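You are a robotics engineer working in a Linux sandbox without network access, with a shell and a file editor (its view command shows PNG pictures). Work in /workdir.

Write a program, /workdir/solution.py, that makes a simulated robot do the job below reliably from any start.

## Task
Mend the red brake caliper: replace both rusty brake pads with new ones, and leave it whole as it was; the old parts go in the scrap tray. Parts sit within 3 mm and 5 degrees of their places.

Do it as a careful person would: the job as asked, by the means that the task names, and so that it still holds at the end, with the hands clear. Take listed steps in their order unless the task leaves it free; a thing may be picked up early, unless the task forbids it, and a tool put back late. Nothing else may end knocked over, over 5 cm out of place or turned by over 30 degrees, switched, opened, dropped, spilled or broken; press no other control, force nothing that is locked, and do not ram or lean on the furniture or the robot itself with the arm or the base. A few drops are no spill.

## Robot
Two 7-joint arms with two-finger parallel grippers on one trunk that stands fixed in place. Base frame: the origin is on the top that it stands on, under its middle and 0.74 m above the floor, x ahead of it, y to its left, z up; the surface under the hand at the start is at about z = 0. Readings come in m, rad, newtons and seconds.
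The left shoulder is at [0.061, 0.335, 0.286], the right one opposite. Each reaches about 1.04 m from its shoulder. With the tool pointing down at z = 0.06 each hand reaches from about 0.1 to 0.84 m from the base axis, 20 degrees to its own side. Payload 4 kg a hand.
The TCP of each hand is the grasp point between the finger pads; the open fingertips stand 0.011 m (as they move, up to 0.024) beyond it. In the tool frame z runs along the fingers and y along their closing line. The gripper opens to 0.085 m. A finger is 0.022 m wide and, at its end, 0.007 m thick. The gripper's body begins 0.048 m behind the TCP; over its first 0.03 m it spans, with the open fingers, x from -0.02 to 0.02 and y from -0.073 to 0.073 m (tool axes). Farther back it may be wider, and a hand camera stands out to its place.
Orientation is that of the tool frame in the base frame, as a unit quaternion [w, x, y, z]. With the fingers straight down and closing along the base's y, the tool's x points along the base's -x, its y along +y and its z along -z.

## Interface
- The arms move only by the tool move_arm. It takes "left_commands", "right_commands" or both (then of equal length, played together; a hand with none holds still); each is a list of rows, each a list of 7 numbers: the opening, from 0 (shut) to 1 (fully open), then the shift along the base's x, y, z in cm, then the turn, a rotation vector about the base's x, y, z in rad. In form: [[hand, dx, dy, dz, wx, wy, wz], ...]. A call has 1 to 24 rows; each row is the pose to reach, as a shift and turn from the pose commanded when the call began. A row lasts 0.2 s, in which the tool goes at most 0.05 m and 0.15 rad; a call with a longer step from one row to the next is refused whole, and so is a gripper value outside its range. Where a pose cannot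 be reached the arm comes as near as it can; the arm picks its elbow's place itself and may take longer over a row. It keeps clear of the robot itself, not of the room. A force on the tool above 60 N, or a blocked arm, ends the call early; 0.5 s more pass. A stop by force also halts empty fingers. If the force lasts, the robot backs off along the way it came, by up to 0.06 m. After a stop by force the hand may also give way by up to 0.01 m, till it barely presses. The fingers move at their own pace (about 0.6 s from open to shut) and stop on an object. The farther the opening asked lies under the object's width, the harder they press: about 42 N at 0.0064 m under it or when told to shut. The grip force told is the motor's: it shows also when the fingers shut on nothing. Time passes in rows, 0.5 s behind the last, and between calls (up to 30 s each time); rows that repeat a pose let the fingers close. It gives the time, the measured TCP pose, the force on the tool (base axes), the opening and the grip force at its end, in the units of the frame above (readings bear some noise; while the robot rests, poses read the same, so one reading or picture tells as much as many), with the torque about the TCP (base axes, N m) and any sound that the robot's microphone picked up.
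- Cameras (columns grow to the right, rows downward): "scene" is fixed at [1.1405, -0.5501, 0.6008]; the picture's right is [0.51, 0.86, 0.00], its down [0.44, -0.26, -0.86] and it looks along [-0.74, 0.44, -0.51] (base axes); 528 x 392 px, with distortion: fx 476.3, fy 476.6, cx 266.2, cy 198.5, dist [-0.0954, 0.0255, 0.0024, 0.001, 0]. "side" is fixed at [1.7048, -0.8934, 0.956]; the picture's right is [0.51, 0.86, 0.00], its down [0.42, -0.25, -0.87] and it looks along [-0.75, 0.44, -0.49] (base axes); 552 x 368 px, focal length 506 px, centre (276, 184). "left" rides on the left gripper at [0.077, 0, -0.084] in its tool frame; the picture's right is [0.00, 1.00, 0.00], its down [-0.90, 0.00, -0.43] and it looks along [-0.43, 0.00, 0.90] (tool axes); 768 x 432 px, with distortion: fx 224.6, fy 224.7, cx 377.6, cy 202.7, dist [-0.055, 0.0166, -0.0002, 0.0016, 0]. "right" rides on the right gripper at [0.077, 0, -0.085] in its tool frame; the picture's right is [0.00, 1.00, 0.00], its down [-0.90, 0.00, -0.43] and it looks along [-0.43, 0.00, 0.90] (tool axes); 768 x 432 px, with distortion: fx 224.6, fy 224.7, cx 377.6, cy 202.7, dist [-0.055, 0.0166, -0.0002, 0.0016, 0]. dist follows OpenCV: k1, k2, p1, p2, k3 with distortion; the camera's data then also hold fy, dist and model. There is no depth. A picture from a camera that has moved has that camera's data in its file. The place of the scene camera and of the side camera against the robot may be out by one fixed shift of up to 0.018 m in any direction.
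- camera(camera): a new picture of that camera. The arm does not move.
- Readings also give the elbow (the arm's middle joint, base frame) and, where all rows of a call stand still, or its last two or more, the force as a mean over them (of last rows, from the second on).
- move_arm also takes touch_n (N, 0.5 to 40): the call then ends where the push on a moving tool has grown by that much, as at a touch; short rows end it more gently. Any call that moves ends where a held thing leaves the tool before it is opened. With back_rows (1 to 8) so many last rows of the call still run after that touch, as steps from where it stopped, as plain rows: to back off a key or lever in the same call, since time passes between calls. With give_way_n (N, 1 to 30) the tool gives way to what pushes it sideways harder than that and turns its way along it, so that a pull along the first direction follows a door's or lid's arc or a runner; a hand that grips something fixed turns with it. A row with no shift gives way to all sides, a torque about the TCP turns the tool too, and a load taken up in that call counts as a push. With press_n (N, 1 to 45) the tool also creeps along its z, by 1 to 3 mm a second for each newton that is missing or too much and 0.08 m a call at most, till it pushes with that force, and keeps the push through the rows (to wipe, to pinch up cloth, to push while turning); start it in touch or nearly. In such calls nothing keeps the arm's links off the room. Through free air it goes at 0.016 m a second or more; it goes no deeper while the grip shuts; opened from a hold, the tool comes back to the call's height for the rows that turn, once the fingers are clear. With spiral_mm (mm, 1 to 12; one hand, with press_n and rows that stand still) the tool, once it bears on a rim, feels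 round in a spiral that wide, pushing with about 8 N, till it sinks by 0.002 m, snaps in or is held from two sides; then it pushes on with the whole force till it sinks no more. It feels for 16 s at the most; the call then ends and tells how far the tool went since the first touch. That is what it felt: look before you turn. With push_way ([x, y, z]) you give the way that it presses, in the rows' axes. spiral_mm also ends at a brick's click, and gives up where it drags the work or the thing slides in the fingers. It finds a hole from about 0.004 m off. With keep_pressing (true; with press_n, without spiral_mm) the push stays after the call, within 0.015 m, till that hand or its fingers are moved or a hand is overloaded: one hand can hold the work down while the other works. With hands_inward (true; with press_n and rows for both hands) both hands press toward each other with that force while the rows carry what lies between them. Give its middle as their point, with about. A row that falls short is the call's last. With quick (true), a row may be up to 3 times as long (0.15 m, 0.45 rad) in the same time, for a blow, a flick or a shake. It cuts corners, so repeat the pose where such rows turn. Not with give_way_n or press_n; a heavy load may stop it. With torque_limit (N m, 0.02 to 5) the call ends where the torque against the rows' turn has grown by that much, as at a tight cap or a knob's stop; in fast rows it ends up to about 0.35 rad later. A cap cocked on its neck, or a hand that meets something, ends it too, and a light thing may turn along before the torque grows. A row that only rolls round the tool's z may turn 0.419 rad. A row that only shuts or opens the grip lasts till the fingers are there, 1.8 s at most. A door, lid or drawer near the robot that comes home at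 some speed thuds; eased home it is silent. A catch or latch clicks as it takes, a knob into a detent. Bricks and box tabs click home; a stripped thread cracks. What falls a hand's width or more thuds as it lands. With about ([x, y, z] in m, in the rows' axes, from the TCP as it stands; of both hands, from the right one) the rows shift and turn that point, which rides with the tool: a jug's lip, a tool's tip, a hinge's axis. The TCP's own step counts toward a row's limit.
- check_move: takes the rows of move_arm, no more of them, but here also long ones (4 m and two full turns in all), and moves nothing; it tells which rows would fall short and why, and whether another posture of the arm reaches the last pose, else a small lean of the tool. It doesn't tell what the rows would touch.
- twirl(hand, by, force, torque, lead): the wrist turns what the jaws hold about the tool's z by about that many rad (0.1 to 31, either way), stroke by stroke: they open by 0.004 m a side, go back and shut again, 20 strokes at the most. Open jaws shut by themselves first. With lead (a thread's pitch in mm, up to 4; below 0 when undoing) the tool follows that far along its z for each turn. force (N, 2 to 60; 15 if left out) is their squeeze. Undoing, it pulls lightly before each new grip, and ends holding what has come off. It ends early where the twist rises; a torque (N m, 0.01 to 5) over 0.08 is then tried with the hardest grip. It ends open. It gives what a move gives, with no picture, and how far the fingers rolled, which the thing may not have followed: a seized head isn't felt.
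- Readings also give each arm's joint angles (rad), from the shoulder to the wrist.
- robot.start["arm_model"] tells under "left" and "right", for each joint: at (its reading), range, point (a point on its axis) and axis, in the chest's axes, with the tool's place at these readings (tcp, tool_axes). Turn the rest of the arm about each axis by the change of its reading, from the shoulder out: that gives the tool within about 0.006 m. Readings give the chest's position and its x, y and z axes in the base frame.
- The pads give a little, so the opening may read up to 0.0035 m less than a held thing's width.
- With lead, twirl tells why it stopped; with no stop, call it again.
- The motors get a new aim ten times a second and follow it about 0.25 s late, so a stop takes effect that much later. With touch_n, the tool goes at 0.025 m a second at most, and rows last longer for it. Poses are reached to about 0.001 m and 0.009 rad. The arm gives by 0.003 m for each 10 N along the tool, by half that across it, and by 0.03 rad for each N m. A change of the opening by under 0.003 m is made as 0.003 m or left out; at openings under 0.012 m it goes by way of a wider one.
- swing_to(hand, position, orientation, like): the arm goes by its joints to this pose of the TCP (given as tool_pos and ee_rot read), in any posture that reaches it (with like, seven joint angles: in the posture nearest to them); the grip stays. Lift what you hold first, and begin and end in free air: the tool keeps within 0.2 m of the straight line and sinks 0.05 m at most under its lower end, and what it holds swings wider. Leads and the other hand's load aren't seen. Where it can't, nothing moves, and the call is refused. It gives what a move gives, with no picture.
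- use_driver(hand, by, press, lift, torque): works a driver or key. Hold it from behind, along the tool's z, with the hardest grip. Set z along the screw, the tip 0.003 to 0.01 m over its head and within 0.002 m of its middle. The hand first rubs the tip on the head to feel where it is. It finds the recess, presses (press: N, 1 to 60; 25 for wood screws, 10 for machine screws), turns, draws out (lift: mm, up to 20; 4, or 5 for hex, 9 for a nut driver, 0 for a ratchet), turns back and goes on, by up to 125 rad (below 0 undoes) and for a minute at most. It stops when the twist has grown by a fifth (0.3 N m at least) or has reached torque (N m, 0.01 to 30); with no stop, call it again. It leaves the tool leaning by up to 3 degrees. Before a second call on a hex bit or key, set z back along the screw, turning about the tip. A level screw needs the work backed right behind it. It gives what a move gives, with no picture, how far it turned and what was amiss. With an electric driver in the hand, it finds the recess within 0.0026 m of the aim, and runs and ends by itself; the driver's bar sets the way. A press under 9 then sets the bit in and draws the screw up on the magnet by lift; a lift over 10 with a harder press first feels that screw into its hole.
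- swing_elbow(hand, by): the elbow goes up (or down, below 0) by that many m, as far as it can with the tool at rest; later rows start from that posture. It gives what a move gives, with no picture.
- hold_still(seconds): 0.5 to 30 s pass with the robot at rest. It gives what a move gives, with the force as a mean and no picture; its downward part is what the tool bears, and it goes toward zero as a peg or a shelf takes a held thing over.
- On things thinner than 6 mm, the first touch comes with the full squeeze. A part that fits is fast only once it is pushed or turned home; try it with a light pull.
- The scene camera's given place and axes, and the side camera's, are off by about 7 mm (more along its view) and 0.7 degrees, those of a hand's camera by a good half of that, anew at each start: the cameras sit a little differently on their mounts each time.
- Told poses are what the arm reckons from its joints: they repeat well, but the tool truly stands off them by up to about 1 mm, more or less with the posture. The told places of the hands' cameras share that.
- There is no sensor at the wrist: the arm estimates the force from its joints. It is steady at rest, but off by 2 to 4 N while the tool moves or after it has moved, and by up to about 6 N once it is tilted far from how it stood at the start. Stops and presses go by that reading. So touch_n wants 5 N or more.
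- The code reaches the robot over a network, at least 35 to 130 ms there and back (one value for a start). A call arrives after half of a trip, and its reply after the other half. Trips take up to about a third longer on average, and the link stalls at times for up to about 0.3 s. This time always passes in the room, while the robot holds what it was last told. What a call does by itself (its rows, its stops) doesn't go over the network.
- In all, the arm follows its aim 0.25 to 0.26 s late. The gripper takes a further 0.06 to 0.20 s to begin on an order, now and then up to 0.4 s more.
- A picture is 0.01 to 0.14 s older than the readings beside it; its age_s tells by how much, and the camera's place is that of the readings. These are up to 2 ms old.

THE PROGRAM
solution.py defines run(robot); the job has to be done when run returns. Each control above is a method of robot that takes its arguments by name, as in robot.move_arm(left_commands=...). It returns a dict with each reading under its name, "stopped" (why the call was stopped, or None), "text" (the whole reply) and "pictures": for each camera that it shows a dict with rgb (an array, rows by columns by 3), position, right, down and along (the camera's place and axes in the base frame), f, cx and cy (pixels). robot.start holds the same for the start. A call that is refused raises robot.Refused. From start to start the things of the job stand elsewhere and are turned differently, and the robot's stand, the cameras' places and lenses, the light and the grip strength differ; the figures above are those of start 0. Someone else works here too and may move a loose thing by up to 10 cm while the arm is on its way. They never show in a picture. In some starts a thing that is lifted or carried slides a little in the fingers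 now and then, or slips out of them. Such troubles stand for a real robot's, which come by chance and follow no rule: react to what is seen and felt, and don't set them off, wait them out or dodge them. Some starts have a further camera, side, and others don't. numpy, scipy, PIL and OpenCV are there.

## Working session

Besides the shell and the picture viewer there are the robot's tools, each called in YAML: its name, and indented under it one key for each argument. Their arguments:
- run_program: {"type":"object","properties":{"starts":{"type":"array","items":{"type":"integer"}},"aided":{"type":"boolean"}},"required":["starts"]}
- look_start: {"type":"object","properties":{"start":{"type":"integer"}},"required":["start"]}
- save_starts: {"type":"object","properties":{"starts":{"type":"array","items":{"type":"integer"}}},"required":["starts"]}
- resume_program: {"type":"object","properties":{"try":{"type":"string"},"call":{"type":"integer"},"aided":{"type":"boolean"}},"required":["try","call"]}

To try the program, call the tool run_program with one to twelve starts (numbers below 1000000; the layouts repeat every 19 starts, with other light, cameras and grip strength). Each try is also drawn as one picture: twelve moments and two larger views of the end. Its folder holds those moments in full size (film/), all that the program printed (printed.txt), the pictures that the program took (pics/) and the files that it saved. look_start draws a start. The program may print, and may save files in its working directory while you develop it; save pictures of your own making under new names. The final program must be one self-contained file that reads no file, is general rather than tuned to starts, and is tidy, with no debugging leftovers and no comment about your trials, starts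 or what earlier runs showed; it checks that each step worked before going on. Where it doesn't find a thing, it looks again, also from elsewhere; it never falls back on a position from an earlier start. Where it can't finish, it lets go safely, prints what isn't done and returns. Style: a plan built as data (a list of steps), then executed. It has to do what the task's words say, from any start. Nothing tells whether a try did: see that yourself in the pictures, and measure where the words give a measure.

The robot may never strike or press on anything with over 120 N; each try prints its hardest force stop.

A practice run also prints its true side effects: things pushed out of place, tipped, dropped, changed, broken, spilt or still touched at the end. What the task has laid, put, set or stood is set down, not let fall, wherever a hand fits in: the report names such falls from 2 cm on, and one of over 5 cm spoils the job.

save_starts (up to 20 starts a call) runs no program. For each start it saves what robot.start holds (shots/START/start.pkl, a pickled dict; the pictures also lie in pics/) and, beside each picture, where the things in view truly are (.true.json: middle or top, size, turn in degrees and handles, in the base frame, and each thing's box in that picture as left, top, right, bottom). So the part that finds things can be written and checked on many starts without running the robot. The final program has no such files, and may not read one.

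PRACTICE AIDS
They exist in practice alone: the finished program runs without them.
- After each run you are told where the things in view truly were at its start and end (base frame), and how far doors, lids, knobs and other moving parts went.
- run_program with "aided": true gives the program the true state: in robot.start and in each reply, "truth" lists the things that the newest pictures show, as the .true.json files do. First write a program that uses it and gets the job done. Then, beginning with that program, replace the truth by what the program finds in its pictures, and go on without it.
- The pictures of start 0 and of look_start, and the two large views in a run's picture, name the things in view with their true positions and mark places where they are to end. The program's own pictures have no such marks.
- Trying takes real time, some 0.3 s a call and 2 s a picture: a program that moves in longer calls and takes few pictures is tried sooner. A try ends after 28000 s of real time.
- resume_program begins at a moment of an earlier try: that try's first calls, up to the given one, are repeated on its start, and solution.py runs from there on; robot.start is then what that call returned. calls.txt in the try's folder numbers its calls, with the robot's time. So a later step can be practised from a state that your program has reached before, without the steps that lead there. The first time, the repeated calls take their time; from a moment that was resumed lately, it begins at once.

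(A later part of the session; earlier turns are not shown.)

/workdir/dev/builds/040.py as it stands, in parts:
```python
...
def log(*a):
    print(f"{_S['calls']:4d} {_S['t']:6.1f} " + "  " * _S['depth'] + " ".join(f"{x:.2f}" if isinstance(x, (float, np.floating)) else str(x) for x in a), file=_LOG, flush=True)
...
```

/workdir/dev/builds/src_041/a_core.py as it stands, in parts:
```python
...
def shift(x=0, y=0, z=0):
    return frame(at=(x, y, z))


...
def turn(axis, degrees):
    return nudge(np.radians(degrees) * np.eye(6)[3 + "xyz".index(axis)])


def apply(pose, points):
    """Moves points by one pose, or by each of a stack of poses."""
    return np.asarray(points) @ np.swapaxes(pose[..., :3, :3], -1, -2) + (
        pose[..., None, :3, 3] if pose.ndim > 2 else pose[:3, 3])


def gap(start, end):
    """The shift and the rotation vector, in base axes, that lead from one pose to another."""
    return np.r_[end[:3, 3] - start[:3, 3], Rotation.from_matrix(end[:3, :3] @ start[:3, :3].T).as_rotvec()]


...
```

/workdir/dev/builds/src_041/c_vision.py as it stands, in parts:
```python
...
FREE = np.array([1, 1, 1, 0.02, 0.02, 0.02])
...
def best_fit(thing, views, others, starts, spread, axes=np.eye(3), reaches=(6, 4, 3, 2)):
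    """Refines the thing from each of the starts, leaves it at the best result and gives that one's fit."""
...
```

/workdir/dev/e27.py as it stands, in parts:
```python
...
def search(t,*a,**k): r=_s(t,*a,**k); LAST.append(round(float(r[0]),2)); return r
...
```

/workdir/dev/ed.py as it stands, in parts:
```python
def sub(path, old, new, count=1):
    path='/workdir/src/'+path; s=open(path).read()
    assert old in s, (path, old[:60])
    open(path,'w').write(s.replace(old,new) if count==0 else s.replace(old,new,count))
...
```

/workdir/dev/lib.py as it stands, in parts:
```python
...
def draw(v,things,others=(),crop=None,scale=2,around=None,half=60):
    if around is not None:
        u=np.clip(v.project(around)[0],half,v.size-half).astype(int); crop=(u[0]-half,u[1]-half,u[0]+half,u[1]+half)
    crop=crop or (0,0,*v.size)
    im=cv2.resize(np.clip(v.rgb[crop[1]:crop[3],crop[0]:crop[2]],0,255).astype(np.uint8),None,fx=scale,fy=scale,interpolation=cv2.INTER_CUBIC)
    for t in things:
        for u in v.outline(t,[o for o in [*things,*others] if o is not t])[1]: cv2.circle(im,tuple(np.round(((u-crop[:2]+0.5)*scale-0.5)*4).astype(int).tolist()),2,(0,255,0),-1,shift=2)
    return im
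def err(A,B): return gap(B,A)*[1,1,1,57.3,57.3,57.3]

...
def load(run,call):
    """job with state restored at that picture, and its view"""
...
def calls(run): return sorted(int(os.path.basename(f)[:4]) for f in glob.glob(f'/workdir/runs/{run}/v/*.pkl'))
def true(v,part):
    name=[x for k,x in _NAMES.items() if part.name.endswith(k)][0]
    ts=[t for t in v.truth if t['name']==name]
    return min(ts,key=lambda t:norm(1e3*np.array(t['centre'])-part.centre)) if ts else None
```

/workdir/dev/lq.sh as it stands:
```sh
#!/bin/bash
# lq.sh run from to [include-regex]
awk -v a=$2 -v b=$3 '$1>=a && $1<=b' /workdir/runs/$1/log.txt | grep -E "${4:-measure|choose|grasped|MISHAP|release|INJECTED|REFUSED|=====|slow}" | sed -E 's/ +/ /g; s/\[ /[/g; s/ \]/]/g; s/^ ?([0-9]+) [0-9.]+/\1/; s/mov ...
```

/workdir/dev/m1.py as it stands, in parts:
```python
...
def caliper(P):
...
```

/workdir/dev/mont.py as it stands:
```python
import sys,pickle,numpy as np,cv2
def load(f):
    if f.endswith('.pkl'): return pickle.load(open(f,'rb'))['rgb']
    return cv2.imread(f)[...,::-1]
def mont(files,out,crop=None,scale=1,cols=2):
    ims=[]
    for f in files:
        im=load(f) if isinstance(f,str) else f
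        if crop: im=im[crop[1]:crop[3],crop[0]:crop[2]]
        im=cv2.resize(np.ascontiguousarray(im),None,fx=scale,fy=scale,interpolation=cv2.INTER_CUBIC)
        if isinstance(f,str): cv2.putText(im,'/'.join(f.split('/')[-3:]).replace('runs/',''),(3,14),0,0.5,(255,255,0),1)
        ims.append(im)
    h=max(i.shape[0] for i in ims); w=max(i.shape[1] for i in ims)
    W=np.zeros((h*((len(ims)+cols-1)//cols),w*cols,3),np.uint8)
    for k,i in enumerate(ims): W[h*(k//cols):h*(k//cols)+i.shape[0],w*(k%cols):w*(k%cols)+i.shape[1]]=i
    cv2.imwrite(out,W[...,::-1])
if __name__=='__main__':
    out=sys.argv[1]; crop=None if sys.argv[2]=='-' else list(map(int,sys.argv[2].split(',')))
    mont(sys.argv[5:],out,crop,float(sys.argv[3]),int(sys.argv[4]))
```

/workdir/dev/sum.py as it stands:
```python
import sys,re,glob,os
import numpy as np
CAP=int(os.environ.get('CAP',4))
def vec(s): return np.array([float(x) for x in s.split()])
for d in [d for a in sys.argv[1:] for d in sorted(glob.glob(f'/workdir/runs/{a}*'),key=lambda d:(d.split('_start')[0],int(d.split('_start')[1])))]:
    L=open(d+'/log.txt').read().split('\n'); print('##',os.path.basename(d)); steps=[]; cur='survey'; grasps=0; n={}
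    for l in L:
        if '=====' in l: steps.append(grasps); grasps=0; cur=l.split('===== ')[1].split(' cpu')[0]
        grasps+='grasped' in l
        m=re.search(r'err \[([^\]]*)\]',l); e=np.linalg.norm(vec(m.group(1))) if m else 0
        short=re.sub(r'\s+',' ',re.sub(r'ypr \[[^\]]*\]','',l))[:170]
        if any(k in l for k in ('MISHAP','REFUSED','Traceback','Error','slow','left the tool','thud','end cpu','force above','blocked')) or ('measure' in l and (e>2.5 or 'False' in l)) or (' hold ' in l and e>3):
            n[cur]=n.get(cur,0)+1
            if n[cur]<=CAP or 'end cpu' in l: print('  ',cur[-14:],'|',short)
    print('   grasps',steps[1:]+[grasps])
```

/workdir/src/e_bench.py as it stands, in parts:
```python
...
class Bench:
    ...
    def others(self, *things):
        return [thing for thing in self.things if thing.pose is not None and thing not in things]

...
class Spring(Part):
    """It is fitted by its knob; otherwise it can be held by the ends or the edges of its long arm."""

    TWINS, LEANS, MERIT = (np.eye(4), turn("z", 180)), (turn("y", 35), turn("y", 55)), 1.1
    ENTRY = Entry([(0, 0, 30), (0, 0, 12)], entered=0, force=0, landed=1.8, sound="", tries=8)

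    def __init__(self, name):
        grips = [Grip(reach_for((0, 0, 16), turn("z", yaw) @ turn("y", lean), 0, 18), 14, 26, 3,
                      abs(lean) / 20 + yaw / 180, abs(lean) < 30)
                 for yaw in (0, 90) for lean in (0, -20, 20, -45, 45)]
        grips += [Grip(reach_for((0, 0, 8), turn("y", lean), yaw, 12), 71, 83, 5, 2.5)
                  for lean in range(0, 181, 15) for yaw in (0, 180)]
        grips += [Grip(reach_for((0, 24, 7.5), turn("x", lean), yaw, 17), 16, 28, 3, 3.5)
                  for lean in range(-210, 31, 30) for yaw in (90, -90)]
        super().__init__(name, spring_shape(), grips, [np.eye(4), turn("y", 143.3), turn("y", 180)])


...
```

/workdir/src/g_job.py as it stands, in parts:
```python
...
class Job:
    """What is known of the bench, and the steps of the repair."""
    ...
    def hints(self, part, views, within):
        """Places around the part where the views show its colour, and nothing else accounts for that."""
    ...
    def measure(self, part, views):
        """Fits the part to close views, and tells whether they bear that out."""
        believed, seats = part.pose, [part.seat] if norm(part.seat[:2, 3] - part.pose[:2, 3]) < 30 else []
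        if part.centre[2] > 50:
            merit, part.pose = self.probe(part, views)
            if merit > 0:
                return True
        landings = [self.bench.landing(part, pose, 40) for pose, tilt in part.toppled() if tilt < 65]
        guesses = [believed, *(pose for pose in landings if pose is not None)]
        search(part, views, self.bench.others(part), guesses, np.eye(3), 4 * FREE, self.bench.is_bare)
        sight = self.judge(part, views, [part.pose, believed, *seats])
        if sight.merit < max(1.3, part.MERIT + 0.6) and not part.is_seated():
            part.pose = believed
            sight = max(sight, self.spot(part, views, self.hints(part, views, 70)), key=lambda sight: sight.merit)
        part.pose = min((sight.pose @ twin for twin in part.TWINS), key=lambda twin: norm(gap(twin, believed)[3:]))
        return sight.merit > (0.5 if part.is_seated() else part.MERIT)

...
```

run_program:
  starts: [302,303,305,307,308,309,310,311,312,314]
  aided: true

```text
start 302: the program ran to its end; ended at 1867 s after 921 calls; force stops 0; side effects: none; picture: runs/044_start302/film.png
truly, at the start (base frame, m): new brake pad middle [0.198, -0.155, 0.036], turned 0.0 degrees; new brake pad middle [0.262, -0.155, 0.036], turned 0.0 degrees; cross spring middle [0.47, -0.135, 0.095], turned 0.0 degrees; pad pin middle [0.472, -0.162, 0.096], turned -92.0 degrees; pad pin middle [0.472, -0.108, 0.096], turned -92.0 degrees; pin clip middle [0.429, -0.135, 0.106], turned 0.0 degrees; rusty brake pad middle [0.448, -0.135, 0.072], turned 0.0 degrees; rusty brake pad middle [0.492, -0.135, 0.072], turned 180.0 degrees; scrap top [0.686, -0.244, 0.004], turned -10.0 degrees; leaflet middle [0.566, 0.148, 0.133], turned 16.0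 degrees
truly, at the end (base frame, m): new brake pad middle [0.488, -0.135, 0.072], turned -179.0 degrees; new brake pad middle [0.451, -0.136, 0.072], turned 0.0 degrees; cross spring middle [0.47, -0.135, 0.095], turned 1.0 degrees; pad pin middle [0.472, -0.162, 0.096], turned 90.0 degrees; pad pin middle [0.472, -0.108, 0.096], turned -90.0 degrees; pin clip middle [0.429, -0.135, 0.106], turned 0.0 degrees; rusty brake pad middle [0.646, -0.249, 0.008], turned 86.0 degrees; rusty brake pad middle [0.715, -0.248, 0.008], turned 87.0 degrees; scrap top [0.686, -0.245, 0.004], turned -10.0 degrees; leaflet middle [0.566, 0.148, 0.133], turned 16.0 degrees; scrap tray middle [0.686, -0.245, 0.015], turned -10.0 degrees
Both pads are replaced and the caliper is whole again.

start 303: the program ran to its end; ended at 1225 s after 414 calls; force stops 0; side effects: none; picture: runs/044_start303/film.png
truly, at the start (base frame, m): new brake pad middle [0.802, 0.155, 0.036], turned 180.0 degrees; new brake pad middle [0.738, 0.155, 0.036], turned 180.0 degrees; cross spring middle [0.53, 0.135, 0.095], turned 180.0 degrees; pad pin middle [0.528, 0.162, 0.096], turned 88.0 degrees; pad pin middle [0.528, 0.108, 0.096], turned 88.0 degrees; pin clip middle [0.571, 0.135, 0.106], turned 180.0 degrees; rusty brake pad middle [0.552, 0.135, 0.072], turned 180.0 degrees; rusty brake pad middle [0.508, 0.135, 0.072], turned 0.0 degrees; scrap top [0.256, 0.256, 0.004], turned -154.0 degrees; leaflet middle [0.452, -0.143, 0.133], turned -169.0 degrees; scrap tray middle [0.256, 0.256, 0.015], turned -154.0 degrees
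truly, at the end (base frame, m): new brake pad middle [0.802, 0.155, 0.036], turned 180.0 degrees; new brake pad middle [0.738, 0.155, 0.036], turned 180.0 degrees; cross spring middle [0.528, 0.131, 0.098], turned -180.0 degrees; pad pin middle [0.38, 0.1, 0.004], turned -18.0 degrees; pad pin middle [0.661, 0.198, 0.004], turned 172.0 degrees; pin clip middle [0.841, 0.279, 0.003], turned -1.0 degrees; rusty brake pad middle [0.549, 0.136, 0.072], turned 177.0 degrees; rusty brake pad middle [0.508, 0.135, 0.072], turned 0.0 degrees; scrap top [0.256, 0.256, 0.004], turned -154.0 degrees; leaflet middle [0.452, -0.143, 0.133], turned -169.0 degrees; scrap tray middle [0.256, 0.256, 0.015], turned -154.0 degrees
Stopped, because the spring was not found. Not done: lift the spring off; scrap the first old pad; scrap the second old pad; fit the first new pad; fit the second new pad; put the spring back; push the first pin home; push the second pin home; snap the clip on.

start 305: the program ran to its end; ended at 1896 s after 909 calls; force stops 0; side effects: none; picture: runs/044_start305/film.png
truly, at the start (base frame, m): new brake pad middle [0.145, 0.202, 0.036], turned -90.0 degrees; new brake pad middle [0.145, 0.138, 0.036], turned -90.0 degrees; cross spring middle [0.165, -0.07, 0.095], turned -90.0 degrees; pad pin middle [0.138, -0.072, 0.096], turned 178.0 degrees; pad pin middle [0.192, -0.072, 0.096], turned 178.0 degrees; pin clip middle [0.165, -0.029, 0.106], turned -90.0 degrees; rusty brake pad middle [0.165, -0.048, 0.072], turned -90.0 degrees; rusty brake pad middle [0.165, -0.092, 0.072], turned 90.0 degrees; scrap top [0.224, -0.352, 0.004], turned -105.0 degrees; leaflet middle [0.43, 0.022, 0.133], turned -89.0 degrees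; scrap tray middle [0.224, -0.352, 0.015], turned -105.0 degrees
truly, at the end (base frame, m): new brake pad middle [0.165, -0.051, 0.072], turned -90.0 degrees; new brake pad middle [0.165, -0.089, 0.072], turned 89.0 degrees; cross spring middle [0.165, -0.069, 0.095], turned -90.0 degrees; pad pin middle [0.138, -0.072, 0.096], turned 0.0 degrees; pad pin middle [0.192, -0.072, 0.096], turned -2.0 degrees; pin clip middle [0.165, -0.029, 0.106], turned 90.0 degrees; rusty brake pad middle [0.245, -0.315, 0.008], turned -105.0 degrees; rusty brake pad middle [0.209, -0.379, 0.008], turned 169.0 degrees; scrap top [0.224, -0.352, 0.004], turned -105.0 degrees; leaflet middle [0.428, 0.019, 0.133], turned -87.0 degrees
Both pads are replaced and the caliper is whole again.

start 307: the program ran to its end; ended at 2969 s after 1516 calls; force stops 0; side effects: none; picture: runs/044_start307/film.png
truly, at the start (base frame, m): new brake pad middle [0.198, -0.155, 0.036], turned 0.0 degrees; new brake pad middle [0.262, -0.155, 0.036], turned 0.0 degrees; cross spring middle [0.47, -0.135, 0.095], turned 0.0 degrees; pad pin middle [0.472, -0.162, 0.096], turned -92.0 degrees; pad pin middle [0.472, -0.108, 0.096], turned -92.0 degrees; pin clip middle [0.429, -0.135, 0.106], turned 0.0 degrees; rusty brake pad middle [0.448, -0.135, 0.072], turned 0.0 degrees; rusty brake pad middle [0.492, -0.135, 0.072], turned 180.0 degrees; scrap top [0.68, -0.135, 0.004], turned -20.0 degrees; leaflet middle [0.415, 0.112, 0.133], turned -11.0 degrees; scrap tray middle [0.68, -0.135, 0.015], turned -20.0 degrees
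truly, at the end (base frame, m): new brake pad middle [0.488, -0.135, 0.072], turned 180.0 degrees; new brake pad middle [0.451, -0.136, 0.072], turned 0.0 degrees; cross spring middle [0.469, -0.135, 0.095], turned 0.0 degrees; pad pin middle [0.471, -0.162, 0.096], turned -90.0 degrees; pad pin middle [0.473, -0.108, 0.096], turned -90.0 degrees; pin clip middle [0.429, -0.135, 0.106], turned 0.0 degrees; rusty brake pad middle [0.664, -0.112, 0.008], turned -34.0 degrees; rusty brake pad middle [0.718, -0.151, 0.008], turned 150.0 degrees; scrap top [0.693, -0.141, 0.004], turned -24.0 degrees; leaflet middle [0.419, 0.136, 0.133], turned -4.0 degrees; scrap tray middle [0.693, -0.141, 0.015], turned -24.0 degrees
Both pads are replaced and the caliper is whole again.

start 308: the program ran to its end; ended at 2606 s after 1420 calls; force stops 0; side effects: none; picture: runs/044_start308/film.png
truly, at the start (base frame, m): new brake pad middle [0.198, -0.155, 0.036], turned 0.0 degrees; new brake pad middle [0.262, -0.155, 0.036], turned 0.0 degrees; cross spring middle [0.47, -0.135, 0.095], turned 0.0 degrees; pad pin middle [0.472, -0.162, 0.096], turned -92.0 degrees; pad pin middle [0.472, -0.108, 0.096], turned -92.0 degrees; pin clip middle [0.429, -0.135, 0.106], turned 0.0 degrees; rusty brake pad middle [0.448, -0.135, 0.072], turned 0.0 degrees; rusty brake pad middle [0.492, -0.135, 0.072], turned 180.0 degrees; scrap top [0.699, -0.152, 0.004], turned 28.0 degrees; leaflet middle [0.419, 0.154, 0.133], turned 17.0 degrees
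truly, at the end (base frame, m): new brake pad middle [0.489, -0.135, 0.072], turned 180.0 degrees; new brake pad middle [0.451, -0.135, 0.072], turned 0.0 degrees; cross spring middle [0.47, -0.135, 0.095], turned 0.0 degrees; pad pin middle [0.34, -0.205, 0.004], turned -179.0 degrees; pad pin middle [0.602, -0.02, 0.004], turned 112.0 degrees; pin clip middle [0.406, 0.031, 0.003], turned 107.0 degrees; rusty brake pad middle [0.675, -0.178, 0.008], turned 158.0 degrees; rusty brake pad middle [0.731, -0.133, 0.008], turned 24.0 degrees; scrap top [0.699, -0.152, 0.004], turned 28.0 degrees; leaflet middle [0.419, 0.154, 0.133], turned 17.0 degrees; scrap tray middle [0.699, -0.152, 0.015], turned 28.0 degrees
Stopped, because the first pin does not go in. Not done: push the first pin home; push the second pin home; snap the clip on.

start 309: the program ran to its end; ended at 1383 s after 716 calls; force stops 0; side effects: none; picture: runs/044_start309/film.png
truly, at the start (base frame, m): new brake pad middle [0.198, -0.155, 0.036], turned 0.0 degrees; new brake pad middle [0.262, -0.155, 0.036], turned 0.0 degrees; cross spring middle [0.47, -0.135, 0.095], turned 0.0 degrees; pad pin middle [0.472, -0.162, 0.096], turned -92.0 degrees; pad pin middle [0.472, -0.108, 0.096], turned -92.0 degrees; pin clip middle [0.429, -0.135, 0.106], turned 0.0 degrees; rusty brake pad middle [0.448, -0.135, 0.072], turned 0.0 degrees; rusty brake pad middle [0.492, -0.135, 0.072], turned 180.0 degrees; scrap top [0.727, -0.183, 0.004], turned 33.0 degrees; leaflet middle [0.47, 0.13, 0.133], turned -8.0 degrees
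truly, at the end (base frame, m): new brake pad middle [0.489, -0.136, 0.072], turned 180.0 degrees; new brake pad middle [0.451, -0.136, 0.072], turned 0.0 degrees; cross spring middle [0.47, -0.135, 0.095], turned 0.0 degrees; pad pin middle [0.471, -0.162, 0.096], turned -90.0 degrees; pad pin middle [0.471, -0.108, 0.096], turned -91.0 degrees; pin clip middle [0.429, -0.135, 0.106], turned 0.0 degrees; rusty brake pad middle [0.771, -0.17, 0.008], turned 48.0 degrees; rusty brake pad middle [0.706, -0.196, 0.008], turned 39.0 degrees; scrap top [0.727, -0.183, 0.004], turned 33.0 degrees; leaflet middle [0.47, 0.13, 0.133], turned -8.0 degrees
Both pads are replaced and the caliper is whole again.

start 310: the program ran to its end; ended at 2277 s after 1095 calls; force stops 0; side effects: none; picture: runs/044_start310/film.png
truly, at the start (base frame, m): new brake pad middle [0.802, 0.155, 0.036], turned 180.0 degrees; new brake pad middle [0.738, 0.155, 0.036], turned 180.0 degrees; cross spring middle [0.53, 0.135, 0.095], turned 180.0 degrees; pad pin middle [0.528, 0.162, 0.096], turned 88.0 degrees; pad pin middle [0.528, 0.108, 0.096], turned 88.0 degrees; pin clip middle [0.571, 0.135, 0.106], turned 180.0 degrees; rusty brake pad middle [0.552, 0.135, 0.072], turned 180.0 degrees; rusty brake pad middle [0.508, 0.135, 0.072], turned 0.0 degrees; scrap top [0.256, 0.244, 0.004], turned -162.0 degrees; leaflet middle [0.57, -0.138, 0.133], turned -169.0 degrees; scrap tray middle [0.256, 0.244, 0.015], turned -162.0 degrees
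truly, at the end (base frame, m): new brake pad middle [0.549, 0.136, 0.072], turned -180.0 degrees; new brake pad middle [0.511, 0.135, 0.072], turned 0.0 degrees; cross spring middle [0.53, 0.136, 0.095], turned -179.0 degrees; pad pin middle [0.528, 0.162, 0.096], turned 90.0 degrees; pad pin middle [0.528, 0.108, 0.096], turned -90.0 degrees; pin clip middle [0.571, 0.135, 0.106], turned -180.0 degrees; rusty brake pad middle [0.213, 0.215, 0.008], turned 172.0 degrees; rusty brake pad middle [0.278, 0.27, 0.008], turned -7.0 degrees; scrap top [0.255, 0.244, 0.004], turned -162.0 degrees; scrap tray middle [0.255, 0.244, 0.015], turned -162.0 degrees; leaflet middle [0.57, -0.138, 0.133], turned -169.0 degrees
Both pads are replaced and the caliper is whole again.

start 311: the program ran to its end; ended at 2815 s after 1365 calls; force stops 0; side effects: none; picture: runs/044_start311/film.png
truly, at the start (base frame, m): new brake pad middle [0.198, -0.155, 0.036], turned 0.0 degrees; new brake pad middle [0.262, -0.155, 0.036], turned 0.0 degrees; cross spring middle [0.47, -0.135, 0.095], turned 0.0 degrees; pad pin middle [0.472, -0.162, 0.096], turned -92.0 degrees; pad pin middle [0.472, -0.108, 0.096], turned -92.0 degrees; pin clip middle [0.429, -0.135, 0.106], turned 0.0 degrees; rusty brake pad middle [0.448, -0.135, 0.072], turned 0.0 degrees; rusty brake pad middle [0.492, -0.135, 0.072], turned 180.0 degrees; scrap top [0.785, -0.157, 0.004], turned -2.0 degrees; leaflet middle [0.521, 0.155, 0.133], turned 6.0 degrees
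truly, at the end (base frame, m): new brake pad middle [0.489, -0.135, 0.072], turned 180.0 degrees; new brake pad middle [0.451, -0.136, 0.072], turned 0.0 degrees; cross spring middle [0.47, -0.136, 0.095], turned 1.0 degrees; pad pin middle [0.472, -0.162, 0.096], turned -91.0 degrees; pad pin middle [0.474, -0.108, 0.096], turned 89.0 degrees; pin clip middle [0.429, -0.135, 0.107], turned 0.0 degrees; rusty brake pad middle [0.822, -0.174, 0.008], turned -175.0 degrees; rusty brake pad middle [0.75, -0.138, 0.008], turned 85.0 degrees; scrap top [0.778, -0.158, 0.004], turned -3.0 degrees; leaflet middle [0.521, 0.155, 0.133], turned 6.0 degrees
Both pads are replaced and the caliper is whole again.

start 312: the program ran to its end; ended at 2154 s after 1101 calls; force stops 0; side effects: none; picture: runs/044_start312/film.png
truly, at the start (base frame, m): new brake pad middle [0.802, 0.155, 0.036], turned 180.0 degrees; new brake pad middle [0.738, 0.155, 0.036], turned 180.0 degrees; cross spring middle [0.53, 0.135, 0.095], turned 180.0 degrees; pad pin middle [0.528, 0.162, 0.096], turned 88.0 degrees; pad pin middle [0.528, 0.108, 0.096], turned 88.0 degrees; pin clip middle [0.571, 0.135, 0.106], turned 180.0 degrees; rusty brake pad middle [0.552, 0.135, 0.072], turned 180.0 degrees; rusty brake pad middle [0.508, 0.135, 0.072], turned 0.0 degrees; scrap top [0.292, 0.253, 0.004], turned -170.0 degrees; scrap tray middle [0.292, 0.253, 0.015], turned -170.0 degrees; leaflet middle [0.605, -0.166, 0.133], turned -166.0 degrees
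truly, at the end (base frame, m): new brake pad middle [0.549, 0.136, 0.072], turned -180.0 degrees; new brake pad middle [0.511, 0.135, 0.072], turned 0.0 degrees; cross spring middle [0.53, 0.135, 0.095], turned -180.0 degrees; pad pin middle [0.528, 0.162, 0.096], turned 89.0 degrees; pad pin middle [0.528, 0.108, 0.096], turned -88.0 degrees; pin clip middle [0.571, 0.135, 0.106], turned 0.0 degrees; rusty brake pad middle [0.341, 0.26, 0.025], turned 10.0 degrees; rusty brake pad middle [0.322, 0.248, 0.008], turned -5.0 degrees; scrap top [0.292, 0.253, 0.004], turned -170.0 degrees; scrap tray middle [0.292, 0.253, 0.015], turned -170.0 degrees; leaflet middle [0.612, -0.175, 0.133], turned -163.0 degrees
Both pads are replaced and the caliper is whole again.

start 314: the program ran to its end; ended at 1311 s after 700 calls; force stops 0; side effects: none; picture: runs/044_start314/film.png
truly, at the start (base frame, m): new brake pad middle [0.198, -0.155, 0.036], turned 0.0 degrees; new brake pad middle [0.262, -0.155, 0.036], turned 0.0 degrees; cross spring middle [0.47, -0.135, 0.095], turned 0.0 degrees; pad pin middle [0.472, -0.162, 0.096], turned -92.0 degrees; pad pin middle [0.472, -0.108, 0.096], turned -92.0 degrees; pin clip middle [0.429, -0.135, 0.106], turned 0.0 degrees; rusty brake pad middle [0.448, -0.135, 0.072], turned 0.0 degrees; rusty brake pad middle [0.492, -0.135, 0.072], turned 180.0 degrees; scrap top [0.751, -0.118, 0.004], turned -13.0 degrees; leaflet middle [0.423, 0.123, 0.133], turned -5.0 degrees
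truly, at the end (base frame, m): new brake pad middle [0.489, -0.134, 0.072], turned -180.0 degrees; new brake pad middle [0.451, -0.135, 0.072], turned 0.0 degrees; cross spring middle [0.47, -0.135, 0.095], turned 0.0 degrees; pad pin middle [0.472, -0.162, 0.096], turned 89.0 degrees; pad pin middle [0.472, -0.108, 0.096], turned 90.0 degrees; pin clip middle [0.429, -0.135, 0.106], turned 0.0 degrees; rusty brake pad middle [0.715, -0.097, 0.009], turned -15.0 degrees; rusty brake pad middle [0.778, -0.124, 0.008], turned -119.0 degrees; scrap top [0.751, -0.116, 0.004], turned -14.0 degrees; leaflet middle [0.423, 0.123, 0.133], turned -5.0 degrees
Both pads are replaced and the caliper is whole again.
```

```bash
cd /workdir; cp -r src dev/builds/src_044; CAP=3 python3 dev/sum.py 044_start303 044_start308 | grep -v slow | cut -c1-150; W=140 dev/lq.sh 044_start303 215 330 'measure|INJECTED|grasped|judge' | head -24
```

```text
## 044_start303
   the second pin |  179 400.1 measure second pin True [498.7 107. 95.9] seat [28.7 0. 0. ] err [-2.3 -1. -0.1] true yaw -93.0 tilt 89
   the spring off |  229 494.6 MISHAP in take the spring slipped out of the fingers
   the spring off |  239 513.3 measure spring False [534.9 132.1 64.4] seat [-15.1 2. -25.9] err [ 6.9 1.1 -33.6] true yaw -180.0 tilt 54
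   the spring off |  414 1224.9 end cpu 334.76 pics 97
   grasps [1, 2, 2, 1]
## 044_start308
   l the clip off |  42 108.9 ! move_arm [480.9 26.7 248.7] [-2. 2.1 -1.3] heard: thud
   l the clip off |  43 110.0 MISHAP in go the clip slipped out of the fingers
    the first pin |  141 266.8 ! move_arm [ 594.7 -163.8 143.5] [0.3 2.4 1.1] heard: thud
    the first pin |  142 267.7 MISHAP in draw the first pin slipped out of the fingers
    the first pin |  154 290.3 measure first pin True [ 594. -175.9 23.4] err [11. 1.1 -0.6] true yaw -133.0 tilt 74
   first pin home |  465 919.7 measure first pin True [ 587. -174.6 19.7] err [ 4. 2.4 -4.3] true yaw -132.0 tilt 74
   first pin home |  495 980.4 MISHAP in start the first pin does not go in
   first pin home |  515 1024.9 measure first pin True [ 339.4 -200. 4.2] err [-0.6 4. 0.2] true yaw -8.0 tilt 88
   first pin home | 1420 2605.8 end cpu 156.04 pics 164
   grasps [1, 2, 3, 1, 1, 1, 1, 1, 1, 18]
217 judge 1.42
217 measure spring True [529 134 95] ypr [-179 0. 0.] seat [0. 0. 0.] err [1.1 -1.4 0.2] ty -180 tilt 0
226 grasped spring [529 134 117] w 14
227 INJECTED DROP spring [528 134 187]
239 judge 0.17
239 judge -0.34
239 judge 0.61
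239 judge 0.57
239 judge 0.55
239 judge -0.50
239 measure spring False [534 132 64] ypr [121 34 -47] seat [-15 2. -25] err [6.9 1.1 -33] ty -180 tilt 54
239 slow measure 13
246 judge 0.64
246 judge 0.62
246 judge 0.77
246 judge 0.72
246 judge 0.45
256 judge 0.34
256 judge -0.39
256 judge 0.38
256 judge 0.41
256 judge 0.44
256 judge 0.36
256 measure spring False [536 133 85] ypr [75 50 -128] seat [-17 -1.5 5.8] err [8.7 2.2 -12] ty -180 tilt 54
```

```bash
cd /workdir && cat > dev/e45.py <<'E'
exec(open('/workdir/dev/lib.py').read())
run='044_start303'; cs=[c for c in calls(run) if 229<c<=239]; print(cs)
vs=[load(run,c)[1] for c in cs]; job=load(run,cs[0])[0]; p=job.parts['spring']
for t in vs[0].truth:
    if t['name'] in ('cross spring','rusty brake pad'): print({k:t[k] for k in t if k not in ('box','name')})
print(p.pose[:3,3],job.caliper.pose[:3,3],gap(np.eye(4),job.worker.lens))
cv2.imwrite('/tmp/z.png',np.hstack([draw(v,[],around=np.array([528,131,95]),half=55,scale=3) for v in vs])[...,::-1])
E
python3 dev/e45.py; W=150 dev/lq.sh 044_start308 465 560 'measure|INJECTED|grasped|felt|choose grip|MISHAP' | head -34
```

```text
[233, 235, 237, 239]
{'centre': [0.528, 0.131, 0.098], 'size': [0.057, 0.071, 0.023], 'yaw': -180.0, 'tilt': 54, 'foot_top_z': [0.063, 0.133]}
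{'centre': [0.549, 0.136, 0.072], 'size': [0.008, 0.076, 0.065], 'yaw': 177.0, 'tilt': 0, 'foot_top_z': [0.04, 0.105]}
{'centre': [0.508, 0.135, 0.072], 'size': [0.008, 0.076, 0.065], 'yaw': 0.0, 'tilt': 0, 'foot_top_z': [0.04, 0.105]}
[528.52 134.53  83.5 ] [529.11 134.6    0.  ] [-0.34  4.37  0.82  0.01  0.   -0.  ]
465 measure pin True [587 -174 19] ypr [-177 15 0.] err [4. 2.4 -4.3] ty -132 tilt 74
465 choose grip [1.2 -0. 23] [-0. -0. -10] w 6 cost 0.59 goal [568 -162 96] tool z [-0. -0. -10]
478 grasped pin [578 -175 42] w 6.00
485 felt pin [85 0.5 0.3] 7
495 MISHAP in start the pin does not go in
497 choose grip [1.6 -0. 23] [0. -0. -10] w 6 cost 0 goal [340 -200 4.4] tool z [-0. -0.3 -10]
515 measure pin True [339 -200 4.2] ypr [-90 -1.7 0.] err [-0.6 4. 0.2] ty -8.0 tilt 88
515 choose grip [3.2 0. 22] [-0. 0. -10] w 6 cost 0.01 goal [568 -162 96] tool z [-0. 0. -10]
527 grasped pin [339 -203 24] w 5.60
534 felt pin [85 -0.3 0.4] 7
544 MISHAP in start the pin does not go in
546 choose grip [3.3 0. 19] [-0. 0. -10] w 6 cost 0 goal [340 -200 4.4] tool z [-0. -0.3 -10]
```

View /tmp/z.png

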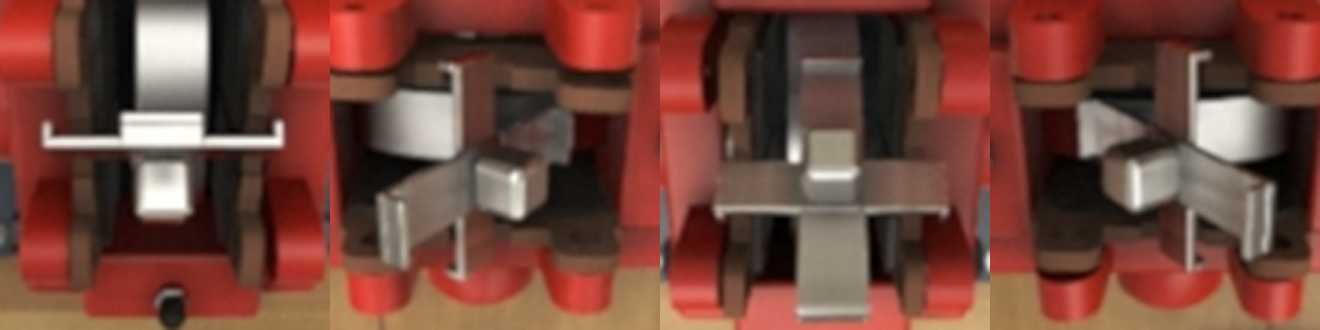

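```bash
cd /workdir && W=170 dev/lq.sh 044_start308 527 545 '.' | head -20;  W=150 dev/lq.sh 044_start308 545 1420 'felt|twist|search.*seat' | cut -c1-130 | head -24; grep calibrate runs/044_start308/log.txt | cut -c1-150
```

```text
527 grasped pin [339 -203 24] w 5.60
532 ! [559 -162 115] [3.2 2.1 0.1] touch 7
534 ! [559 -163 116] [0.2 0.9 -1.6] touch 7
534 felt pin [85 -0.3 0.4] 7
542 twist -36 -> 0.68 [1.5 2.5 1.1]
543 search pin 0.43 0.82 [560 -161 96] ypr [0.1 0.2 -0.4] seat [89 1.2 0.3] err [0.7 0.5 -0.8] ty 79 tilt 89
544 MISHAP in start the pin does not go in
544 recover
583 felt pin [84 0.8 0.7] 7
591 twist -36 -> 0.70 [0.6 0.8 -0.2]
592 search pin 0.42 0.81 [560 -161 97] ypr [-0.3 0.3 -0.7] seat [88 1.5 1.8] err [0.3 -0.1 2.6] ty -86 tilt 89
632 felt pin [87 -1.3 0.8] 7
639 felt pin [86 -0.8 -0.3] 7
646 felt pin [86 -0.1 2.1] 7
653 felt pin [87 2.5 -1.1] 7
659 felt pin [86 -3.4 -0.5] 7
666 felt pin [86 0.3 1.3] 7
674 twist -38 -> 0.16 [0.7 2.4 1.2]
675 search pin 0.43 0.82 [561 -162 98] ypr [0. 0. 0.4] seat [89 0.7 2.2] err [1.3 0. 2.] ty -87 tilt 89
714 felt pin [86 -0.8 0.6] 7
719 felt pin [86 1.5 -0.3] 7
726 felt pin [87 -1. 0.4] 7
731 felt pin [87 -0.4 -2.1] 7
736 felt pin [87 0.3 1.2] 7
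740 felt pin [86 2.7 -0.4] 7
779 felt pin [84 -2.5 -0.4] 7
787 twist -36 -> 0.47 [1.7 2.6 0.4]
788 search pin 0.43 0.82 [560 -165 96] ypr [0. 0.7 0.7] seat [88 -2.3 0.6] err [-0.9 0. 1.4] ty -89 tilt 89
828 felt pin [83 -0.8 0.3] 7
836 twist -35 -> 0.39 [-2.1 3.4 -1.2]
837 search pin 0.40 0.79 [560 -162 98] ypr [-0.1 -0. 0.5] seat [89 0.2 2.3] err [0.9 0.6 1.2] ty -90 tilt 89
875 felt pin [83 -0.5 0.3] 7
  14   36.0 calibrate 0.82 [ 469.9 -134.4   52.1] ypr [-0.5  0.   0. ]  [ 2.4  3.   0.6  0.2  0.1 -0. ]
  23   60.6 calibrate 0.80 [ 469.7 -134.9   52.1] ypr [-0.2  0.   0. ]  [ 0.3  2.5  2.9  0.2  0.4 -0.3]
```

```bash
cd /workdir && cat > dev/e46.py <<'E'
exec(open('/workdir/dev/lib.py').read())
run='044_start308'; ims=[]
for c in (465,513,515,543):
    c=max(x for x in calls(run) if x<=c); job,v=load(run,c); p=job.parts['first pin']
    im=draw(v,[p],job.bench.others(p),around=p.centre,half=100,scale=1.6); ims.append(im)
cv2.imwrite('/tmp/z.png',np.hstack(ims)[...,::-1])
E
python3 dev/e46.py; W=130 dev/lq.sh 044_start308 142 566 'judge|measure' | awk '$1==154||$1==465||$1==515||$1==564' | head -20
```

```text
154 judge 1.26
154 judge 1.25
154 judge -2.93
154 judge 1.33
154 measure pin True [594 -175 23] ypr [-176 15 0.] err [11 1.1 -0.6] ty -133 tilt 74
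154 slow measure 17
465 judge 1.06
465 judge -0.67
465 judge -0.29
465 judge -0.11
465 measure pin True [587 -174 19] ypr [-177 15 0.] err [4. 2.4 -4.3] ty -132 tilt 74
515 judge 1.48
515 measure pin True [339 -200 4.2] ypr [-90 -1.7 0.] err [-0.6 4. 0.2] ty -8.0 tilt 88
564 judge 1.53
564 measure pin True [338 -199 4.4] ypr [-88 -1.7 0.] err [-0.5 4.1 0.4] ty -169 tilt 88
```

View /tmp/z.png

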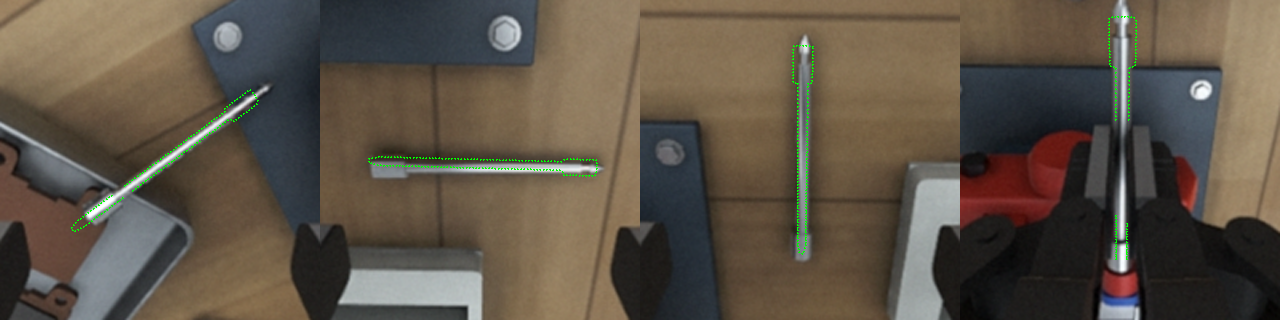

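```bash
cd /workdir && cat dev/e27.py; python3 - <<'E'
exec(open('/workdir/dev/ed.py').read())
sub('g_job.py','''        sight = self.judge(part, views, [part.pose, believed, *seats])
''','''        sight = self.judge(part, views, [part.pose, believed, *seats])
        if isinstance(part, Pin):
            other_way = [sight.pose @ turn("z", 180) @ shift(slide) for slide in (0, -4, 4)]
            sight = max(sight, self.judge(part, views, other_way), key=lambda sight: sight.merit)
''')
sub('e_bench.py','''    TWINS, LEANS, MERIT = (np.eye(4), turn("z", 180)), (turn("y", 35), turn("y", 55)), 1.1
''','''    TWINS, LEANS, MERIT = (np.eye(4), turn("z", 180)), (turn("y", 35), turn("y", 55), turn("x", 45)), 1.1
''')
E
cat > dev/e47.py <<'E'
# offline re-measure of all low-lying pins (or any regex) in runs; prints judge merits
import os; os.environ['OMP_NUM_THREADS']=os.environ['OPENBLAS_NUM_THREADS']='1'
exec(open('/workdir/dev/lib.py').read())
import re
pat=sys.argv[1]; flip=int(os.environ.get('FLIP',0)); only=[int(x) for x in os.environ.get('ONLY','').split()]
for r in [r for a in sys.argv[2:] for r in sorted(glob.glob(f'/workdir/runs/{a}*'))]:
    run=os.path.basename(r); last=0
    for l in open(r+'/log.txt'):
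        if ' find ' in l: last=int(l.split()[0]); first=True
        m=re.search(r'measure (.*'+pat+r') (True|False) \[([^\]]*)\]',l)
        if m and first:
            first=False; c=int(l.split()[0])
            if (c not in only if only else float(m.group(3).split()[2])>50): continue
            cs=[x for x in calls(run) if last<x<=c]; vs=[load(run,x)[1] for x in cs]; job=load(run,cs[0])[0]; p=job.parts[m.group(1)]; job.worker.held=None
            if flip: p.pose=p.pose@turn('z',180)
            M=[]; j0=Job.judge.__get__(job)
            def judge(*a): s=j0(*a); M.append(round(s.merit,2)); return s
            job.judge=judge; b=p.pose; ok=job.measure(p,vs); t=true(vs[0],p)
            print(run[9:],c,len(cs),ok,'err %.1f'%norm(p.centre-1e3*np.array(t['centre'])),'turned' if b[:3,0]@p.pose[:3,0]<0 else 'same',*M[:5],flush=True)
E
(ONLY="154 465 515 564" python3 dev/e47.py pin 044_start308;  ONLY=239 python3 dev/e47.py spring 044_start303) > /tmp/a.txt 2>&1 & timeout 500 python3 dev/e47.py pin 042 040 > /tmp/b.txt 2>&1; wait; cat /tmp/a.txt; wc -l /tmp/b.txt; awk '{d=$8-$9; if(d<0.3||$7!="same"||$6>2) print}' /tmp/b.txt | head -30
```

```text
# run:part:m|s:calls  -> measure or spot from the saved belief
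exec(open('/workdir/dev/lib.py').read())
np.set_printoptions(precision=1)
_s=search; LAST=[]
def search(t,*a,**k): r=_s(t,*a,**k); LAST.append(round(float(r[0]),2)); return r
_j=Job.judge; M=[]
def judge(s,*a): r=_j(s,*a); M.append(round(float(r[0]),2)); return r
Job.judge=judge
def far(job,p,vs,within):
    m,p.pose=job.spot(p,vs,job.hints(p,vs,within)); return m
ims=[]
for a in sys.argv[1:]:
    run,name,kind,cs=a.split(':')[:4]; run=run if '_' in run else '028_start'+run; cs=[int(c) for c in cs.split(',')]
    vs=[load(run,x)[1] for x in cs]; job=load(run,cs[0])[0]; p=job.parts[name]; job.worker.held=None
    ts=[t for v in vs for t in v.truth if t['name']==[x for k,x in _NAMES.items() if name.endswith(k)][0]]
    ts=[t for t in ts if not any(norm(1e3*np.array(t['centre'])-o.centre)<6 for o in job.parts.values() if o is not p and o.pose is not None and type(o) is type(p))]
    if not ts: print(a,'not in view'); continue
    t=ts[0]; T=1e3*np.array(t['centre'])
    if len(a.split(':'))>4: p.pose=shift(*T+eval(a.split(':')[4])-p.centre)@p.pose
    prior=p.centre; LAST.clear(); M.clear(); t0=time.time()
    r=job.measure(p,vs) if kind=='m' else far(job,p,vs,170 if kind=="s" else 2000)
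    print(a,'prior',prior,'true',T,t['yaw'],t['tilt'],'->',r,p.centre-T,'ypr',Rotation.from_matrix(p.pose[:3,:3]).as_euler('ZYX',True),'tilt %.0f'%np.degrees(np.arccos(np.clip(p.pose[2,2],-1,1))),LAST[-3:],M,'%.0fs'%(time.time()-t0))
    ims+=[draw(v,[p],job.bench.others(p),around=T,half=70,scale=2) for v in vs[:3]]+[np.zeros((280,280,3),np.uint8)]*max(0,3-len(vs))
W=6; ims+=[ims[0]*0]*(-len(ims)%W)
from PIL import Image
Image.fromarray(np.vstack([np.hstack(ims[i:i+W]) for i in range(0,len(ims),W)])).save('/tmp/m.png')
308 154 4 True err 11.1 turned 1.26 1.23 1.25 -2.93 1.33
308 465 2 True err 6.3 turned 1.06 1.32 -0.67 -0.29 -0.11
308 515 4 True err 0.6 turned 1.48 2.07
308 564 4 True err 0.5 turned 1.53 2.07
303 239 4 False err 34.3 same 0.17 -0.34 0.61 0.57 0.43
114 /tmp/b.txt
1001 205 2 True err 0.9 same 1.62 1.38
1002 119 2 True err 3.0 same 2.05 1.15
1005 701 2 True err 1.1 same 1.71 1.43
206 813 2 True err 1.0 same -1.38 -1.27 1.94 -5.07 1.15
207 745 2 True err 1.3 same 1.81 1.53
207 814 2 True err 0.8 same -1.55 -1.49 2.0 0.16 0.86
211 306 4 True err 2.3 same 1.52 1.32
211 333 4 True err 2.2 same 2.01 1.53
211 538 2 True err 1.1 same 1.68 1.45
211 552 2 True err 2.0 same -1.55 -1.55 1.77 -5.31 0.05
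211 566 2 True err 1.6 same -1.47 -1.46 1.81 -3.96 -2.65
211 582 2 True err 1.5 same -1.54 -1.54 1.78 0.82 1.09
211 610 2 True err 1.3 same -1.52 -1.5 1.77 0.1 -1.7
211 624 2 True err 1.3 same -1.54 -1.55 1.85 0.81 0.09
211 637 2 True err 1.4 same -1.54 -1.55 1.81 -3.04 0.89
211 651 2 True err 1.2 same -1.54 -1.51 1.79 -3.87 -1.29
211 665 2 True err 1.7 same -1.97 -2.24 1.8 -4.9 -4.96
211 679 2 True err 1.3 same -1.56 -1.53 1.86 -4.97 -4.88
211 690 2 True err 0.5 same 0.34 0.43 1.82 1.16 -1.12
211 712 2 True err 1.1 same 0.53 0.82 1.63 -6.56 -0.66
211 723 2 True err 0.3 turned 0.37 1.51
211 734 2 True err 1.2 same 0.21 0.79 1.87 -5.1 -1.16
211 745 2 True err 1.1 same -0.08 0.77 1.88 -0.46 -5.07
211 756 2 True err 0.4 same -0.12 0.76 1.93 -1.38 -1.38
211 767 2 True err 0.5 same 0.59 1.05 1.9 -0.16 -1.37
212 666 2 True err 3.4 same 1.46 1.35
216 724 4 True err 0.7 turned -0.82 -0.78 1.88 1.89 1.88
224 493 2 True err 1.0 same 1.89 1.65
```

```bash
cd /workdir && python3 - <<'E'
exec(open('/workdir/dev/ed.py').read())
blk='''        if isinstance(part, Pin):
            other_way = [sight.pose @ turn("z", 180) @ shift(slide) for slide in (0, -4, 4)]
            sight = max(sight, self.judge(part, views, other_way), key=lambda sight: sight.merit)
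'''
sub('g_job.py',blk,'')
sub('g_job.py','        part.pose = min((sight.pose @ twin',blk+'        part.pose = min((sight.pose @ twin')
E
cat > dev/e48.py <<'E'
exec(open('/workdir/dev/lib.py').read())
run='044_start303'; cs=[233,235,237,239]
vs=[load(run,c)[1] for c in cs]; job=load(run,cs[0])[0]; p=job.parts['spring']; O=job.bench.others(p); R=[]
for a in (54,-54):
    P=shift(527.2,130.6,98)@turn('z',180)@turn('x',a)@shift(*-p.middle)
    g=search(p,vs,O,[P],np.eye(3),0*FREE,job.bench.is_bare); f=best_fit(p,vs,O,[P],2*FREE); s=job.judge(p,vs,[P]); print(a,g,f,s.merit,err(s.pose,P)); R.append(s)
p.pose=max(R,key=lambda s:s.merit).pose
cv2.imwrite('/tmp/z.png',np.hstack([draw(v,[p],O,around=np.array([528,131,95]),half=55,scale=2.5) for v in vs])[...,::-1])
print(search(p,vs,O,[p.pose],np.eye(3),FREE*(4,4,4,6,6,6),job.bench.is_bare),p.centre)
p.pose=p.seat; H=job.hints(p,vs,70); print(len(H),H[:,:3].mean(0),H[:,:3].std(0))
for lie in p.lies:
    places=H[:,:3]+H[:,3:]*(1,1,0)*apply(lie,p.middle)[2]
    print(search(p,vs,O,[shift(*pl)@turn('z',y)@lie for pl in places for y in range(0,360,20)],np.eye(3),FREE*(8,8,8,10,10,10),job.bench.is_bare),p.centre,p.pose[:3,2])
E
python3 dev/e48.py 2>&1 | sed 's/np.float64//g; s/\([0-9]\.[0-9][0-9]\)[0-9]*/\1/g'
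```

```text
54 ((-0.28), (0.44)) 0.26 -0.30 [-0.59  0.34  0.42 -0.33 -1.91  0.12]
-54 ((0.03), (0.69)) 0.71 0.81 [-0.43  1.12 -0.5  -0.39 -0.04  0.34]
((0.17), (0.82)) [526.65 131.86  95.89]
61 [531.69 147.34  72.53] [21.1  21.14 18.38]
((0.19), (0.65)) [505.17 127.83  44.03] [-0.05  0.68  0.73]
((0.20), (0.81)) [530.87 138.5   71.97] [-0.83  0.05  0.55]
((0.12), (0.80)) [537.48 145.78  79.25] [0.67 0.47 0.58]
((0.12), (0.78)) [526.4  136.47  87.95] [-0.18 -0.95  0.27]
((0.34), (0.86)) [542.93 138.62  61.73] [ 0.79  0.14 -0.6 ]
((0.24), (0.69)) [529.3 116.3  34.9] [-0.19 -0.6  -0.77]
```

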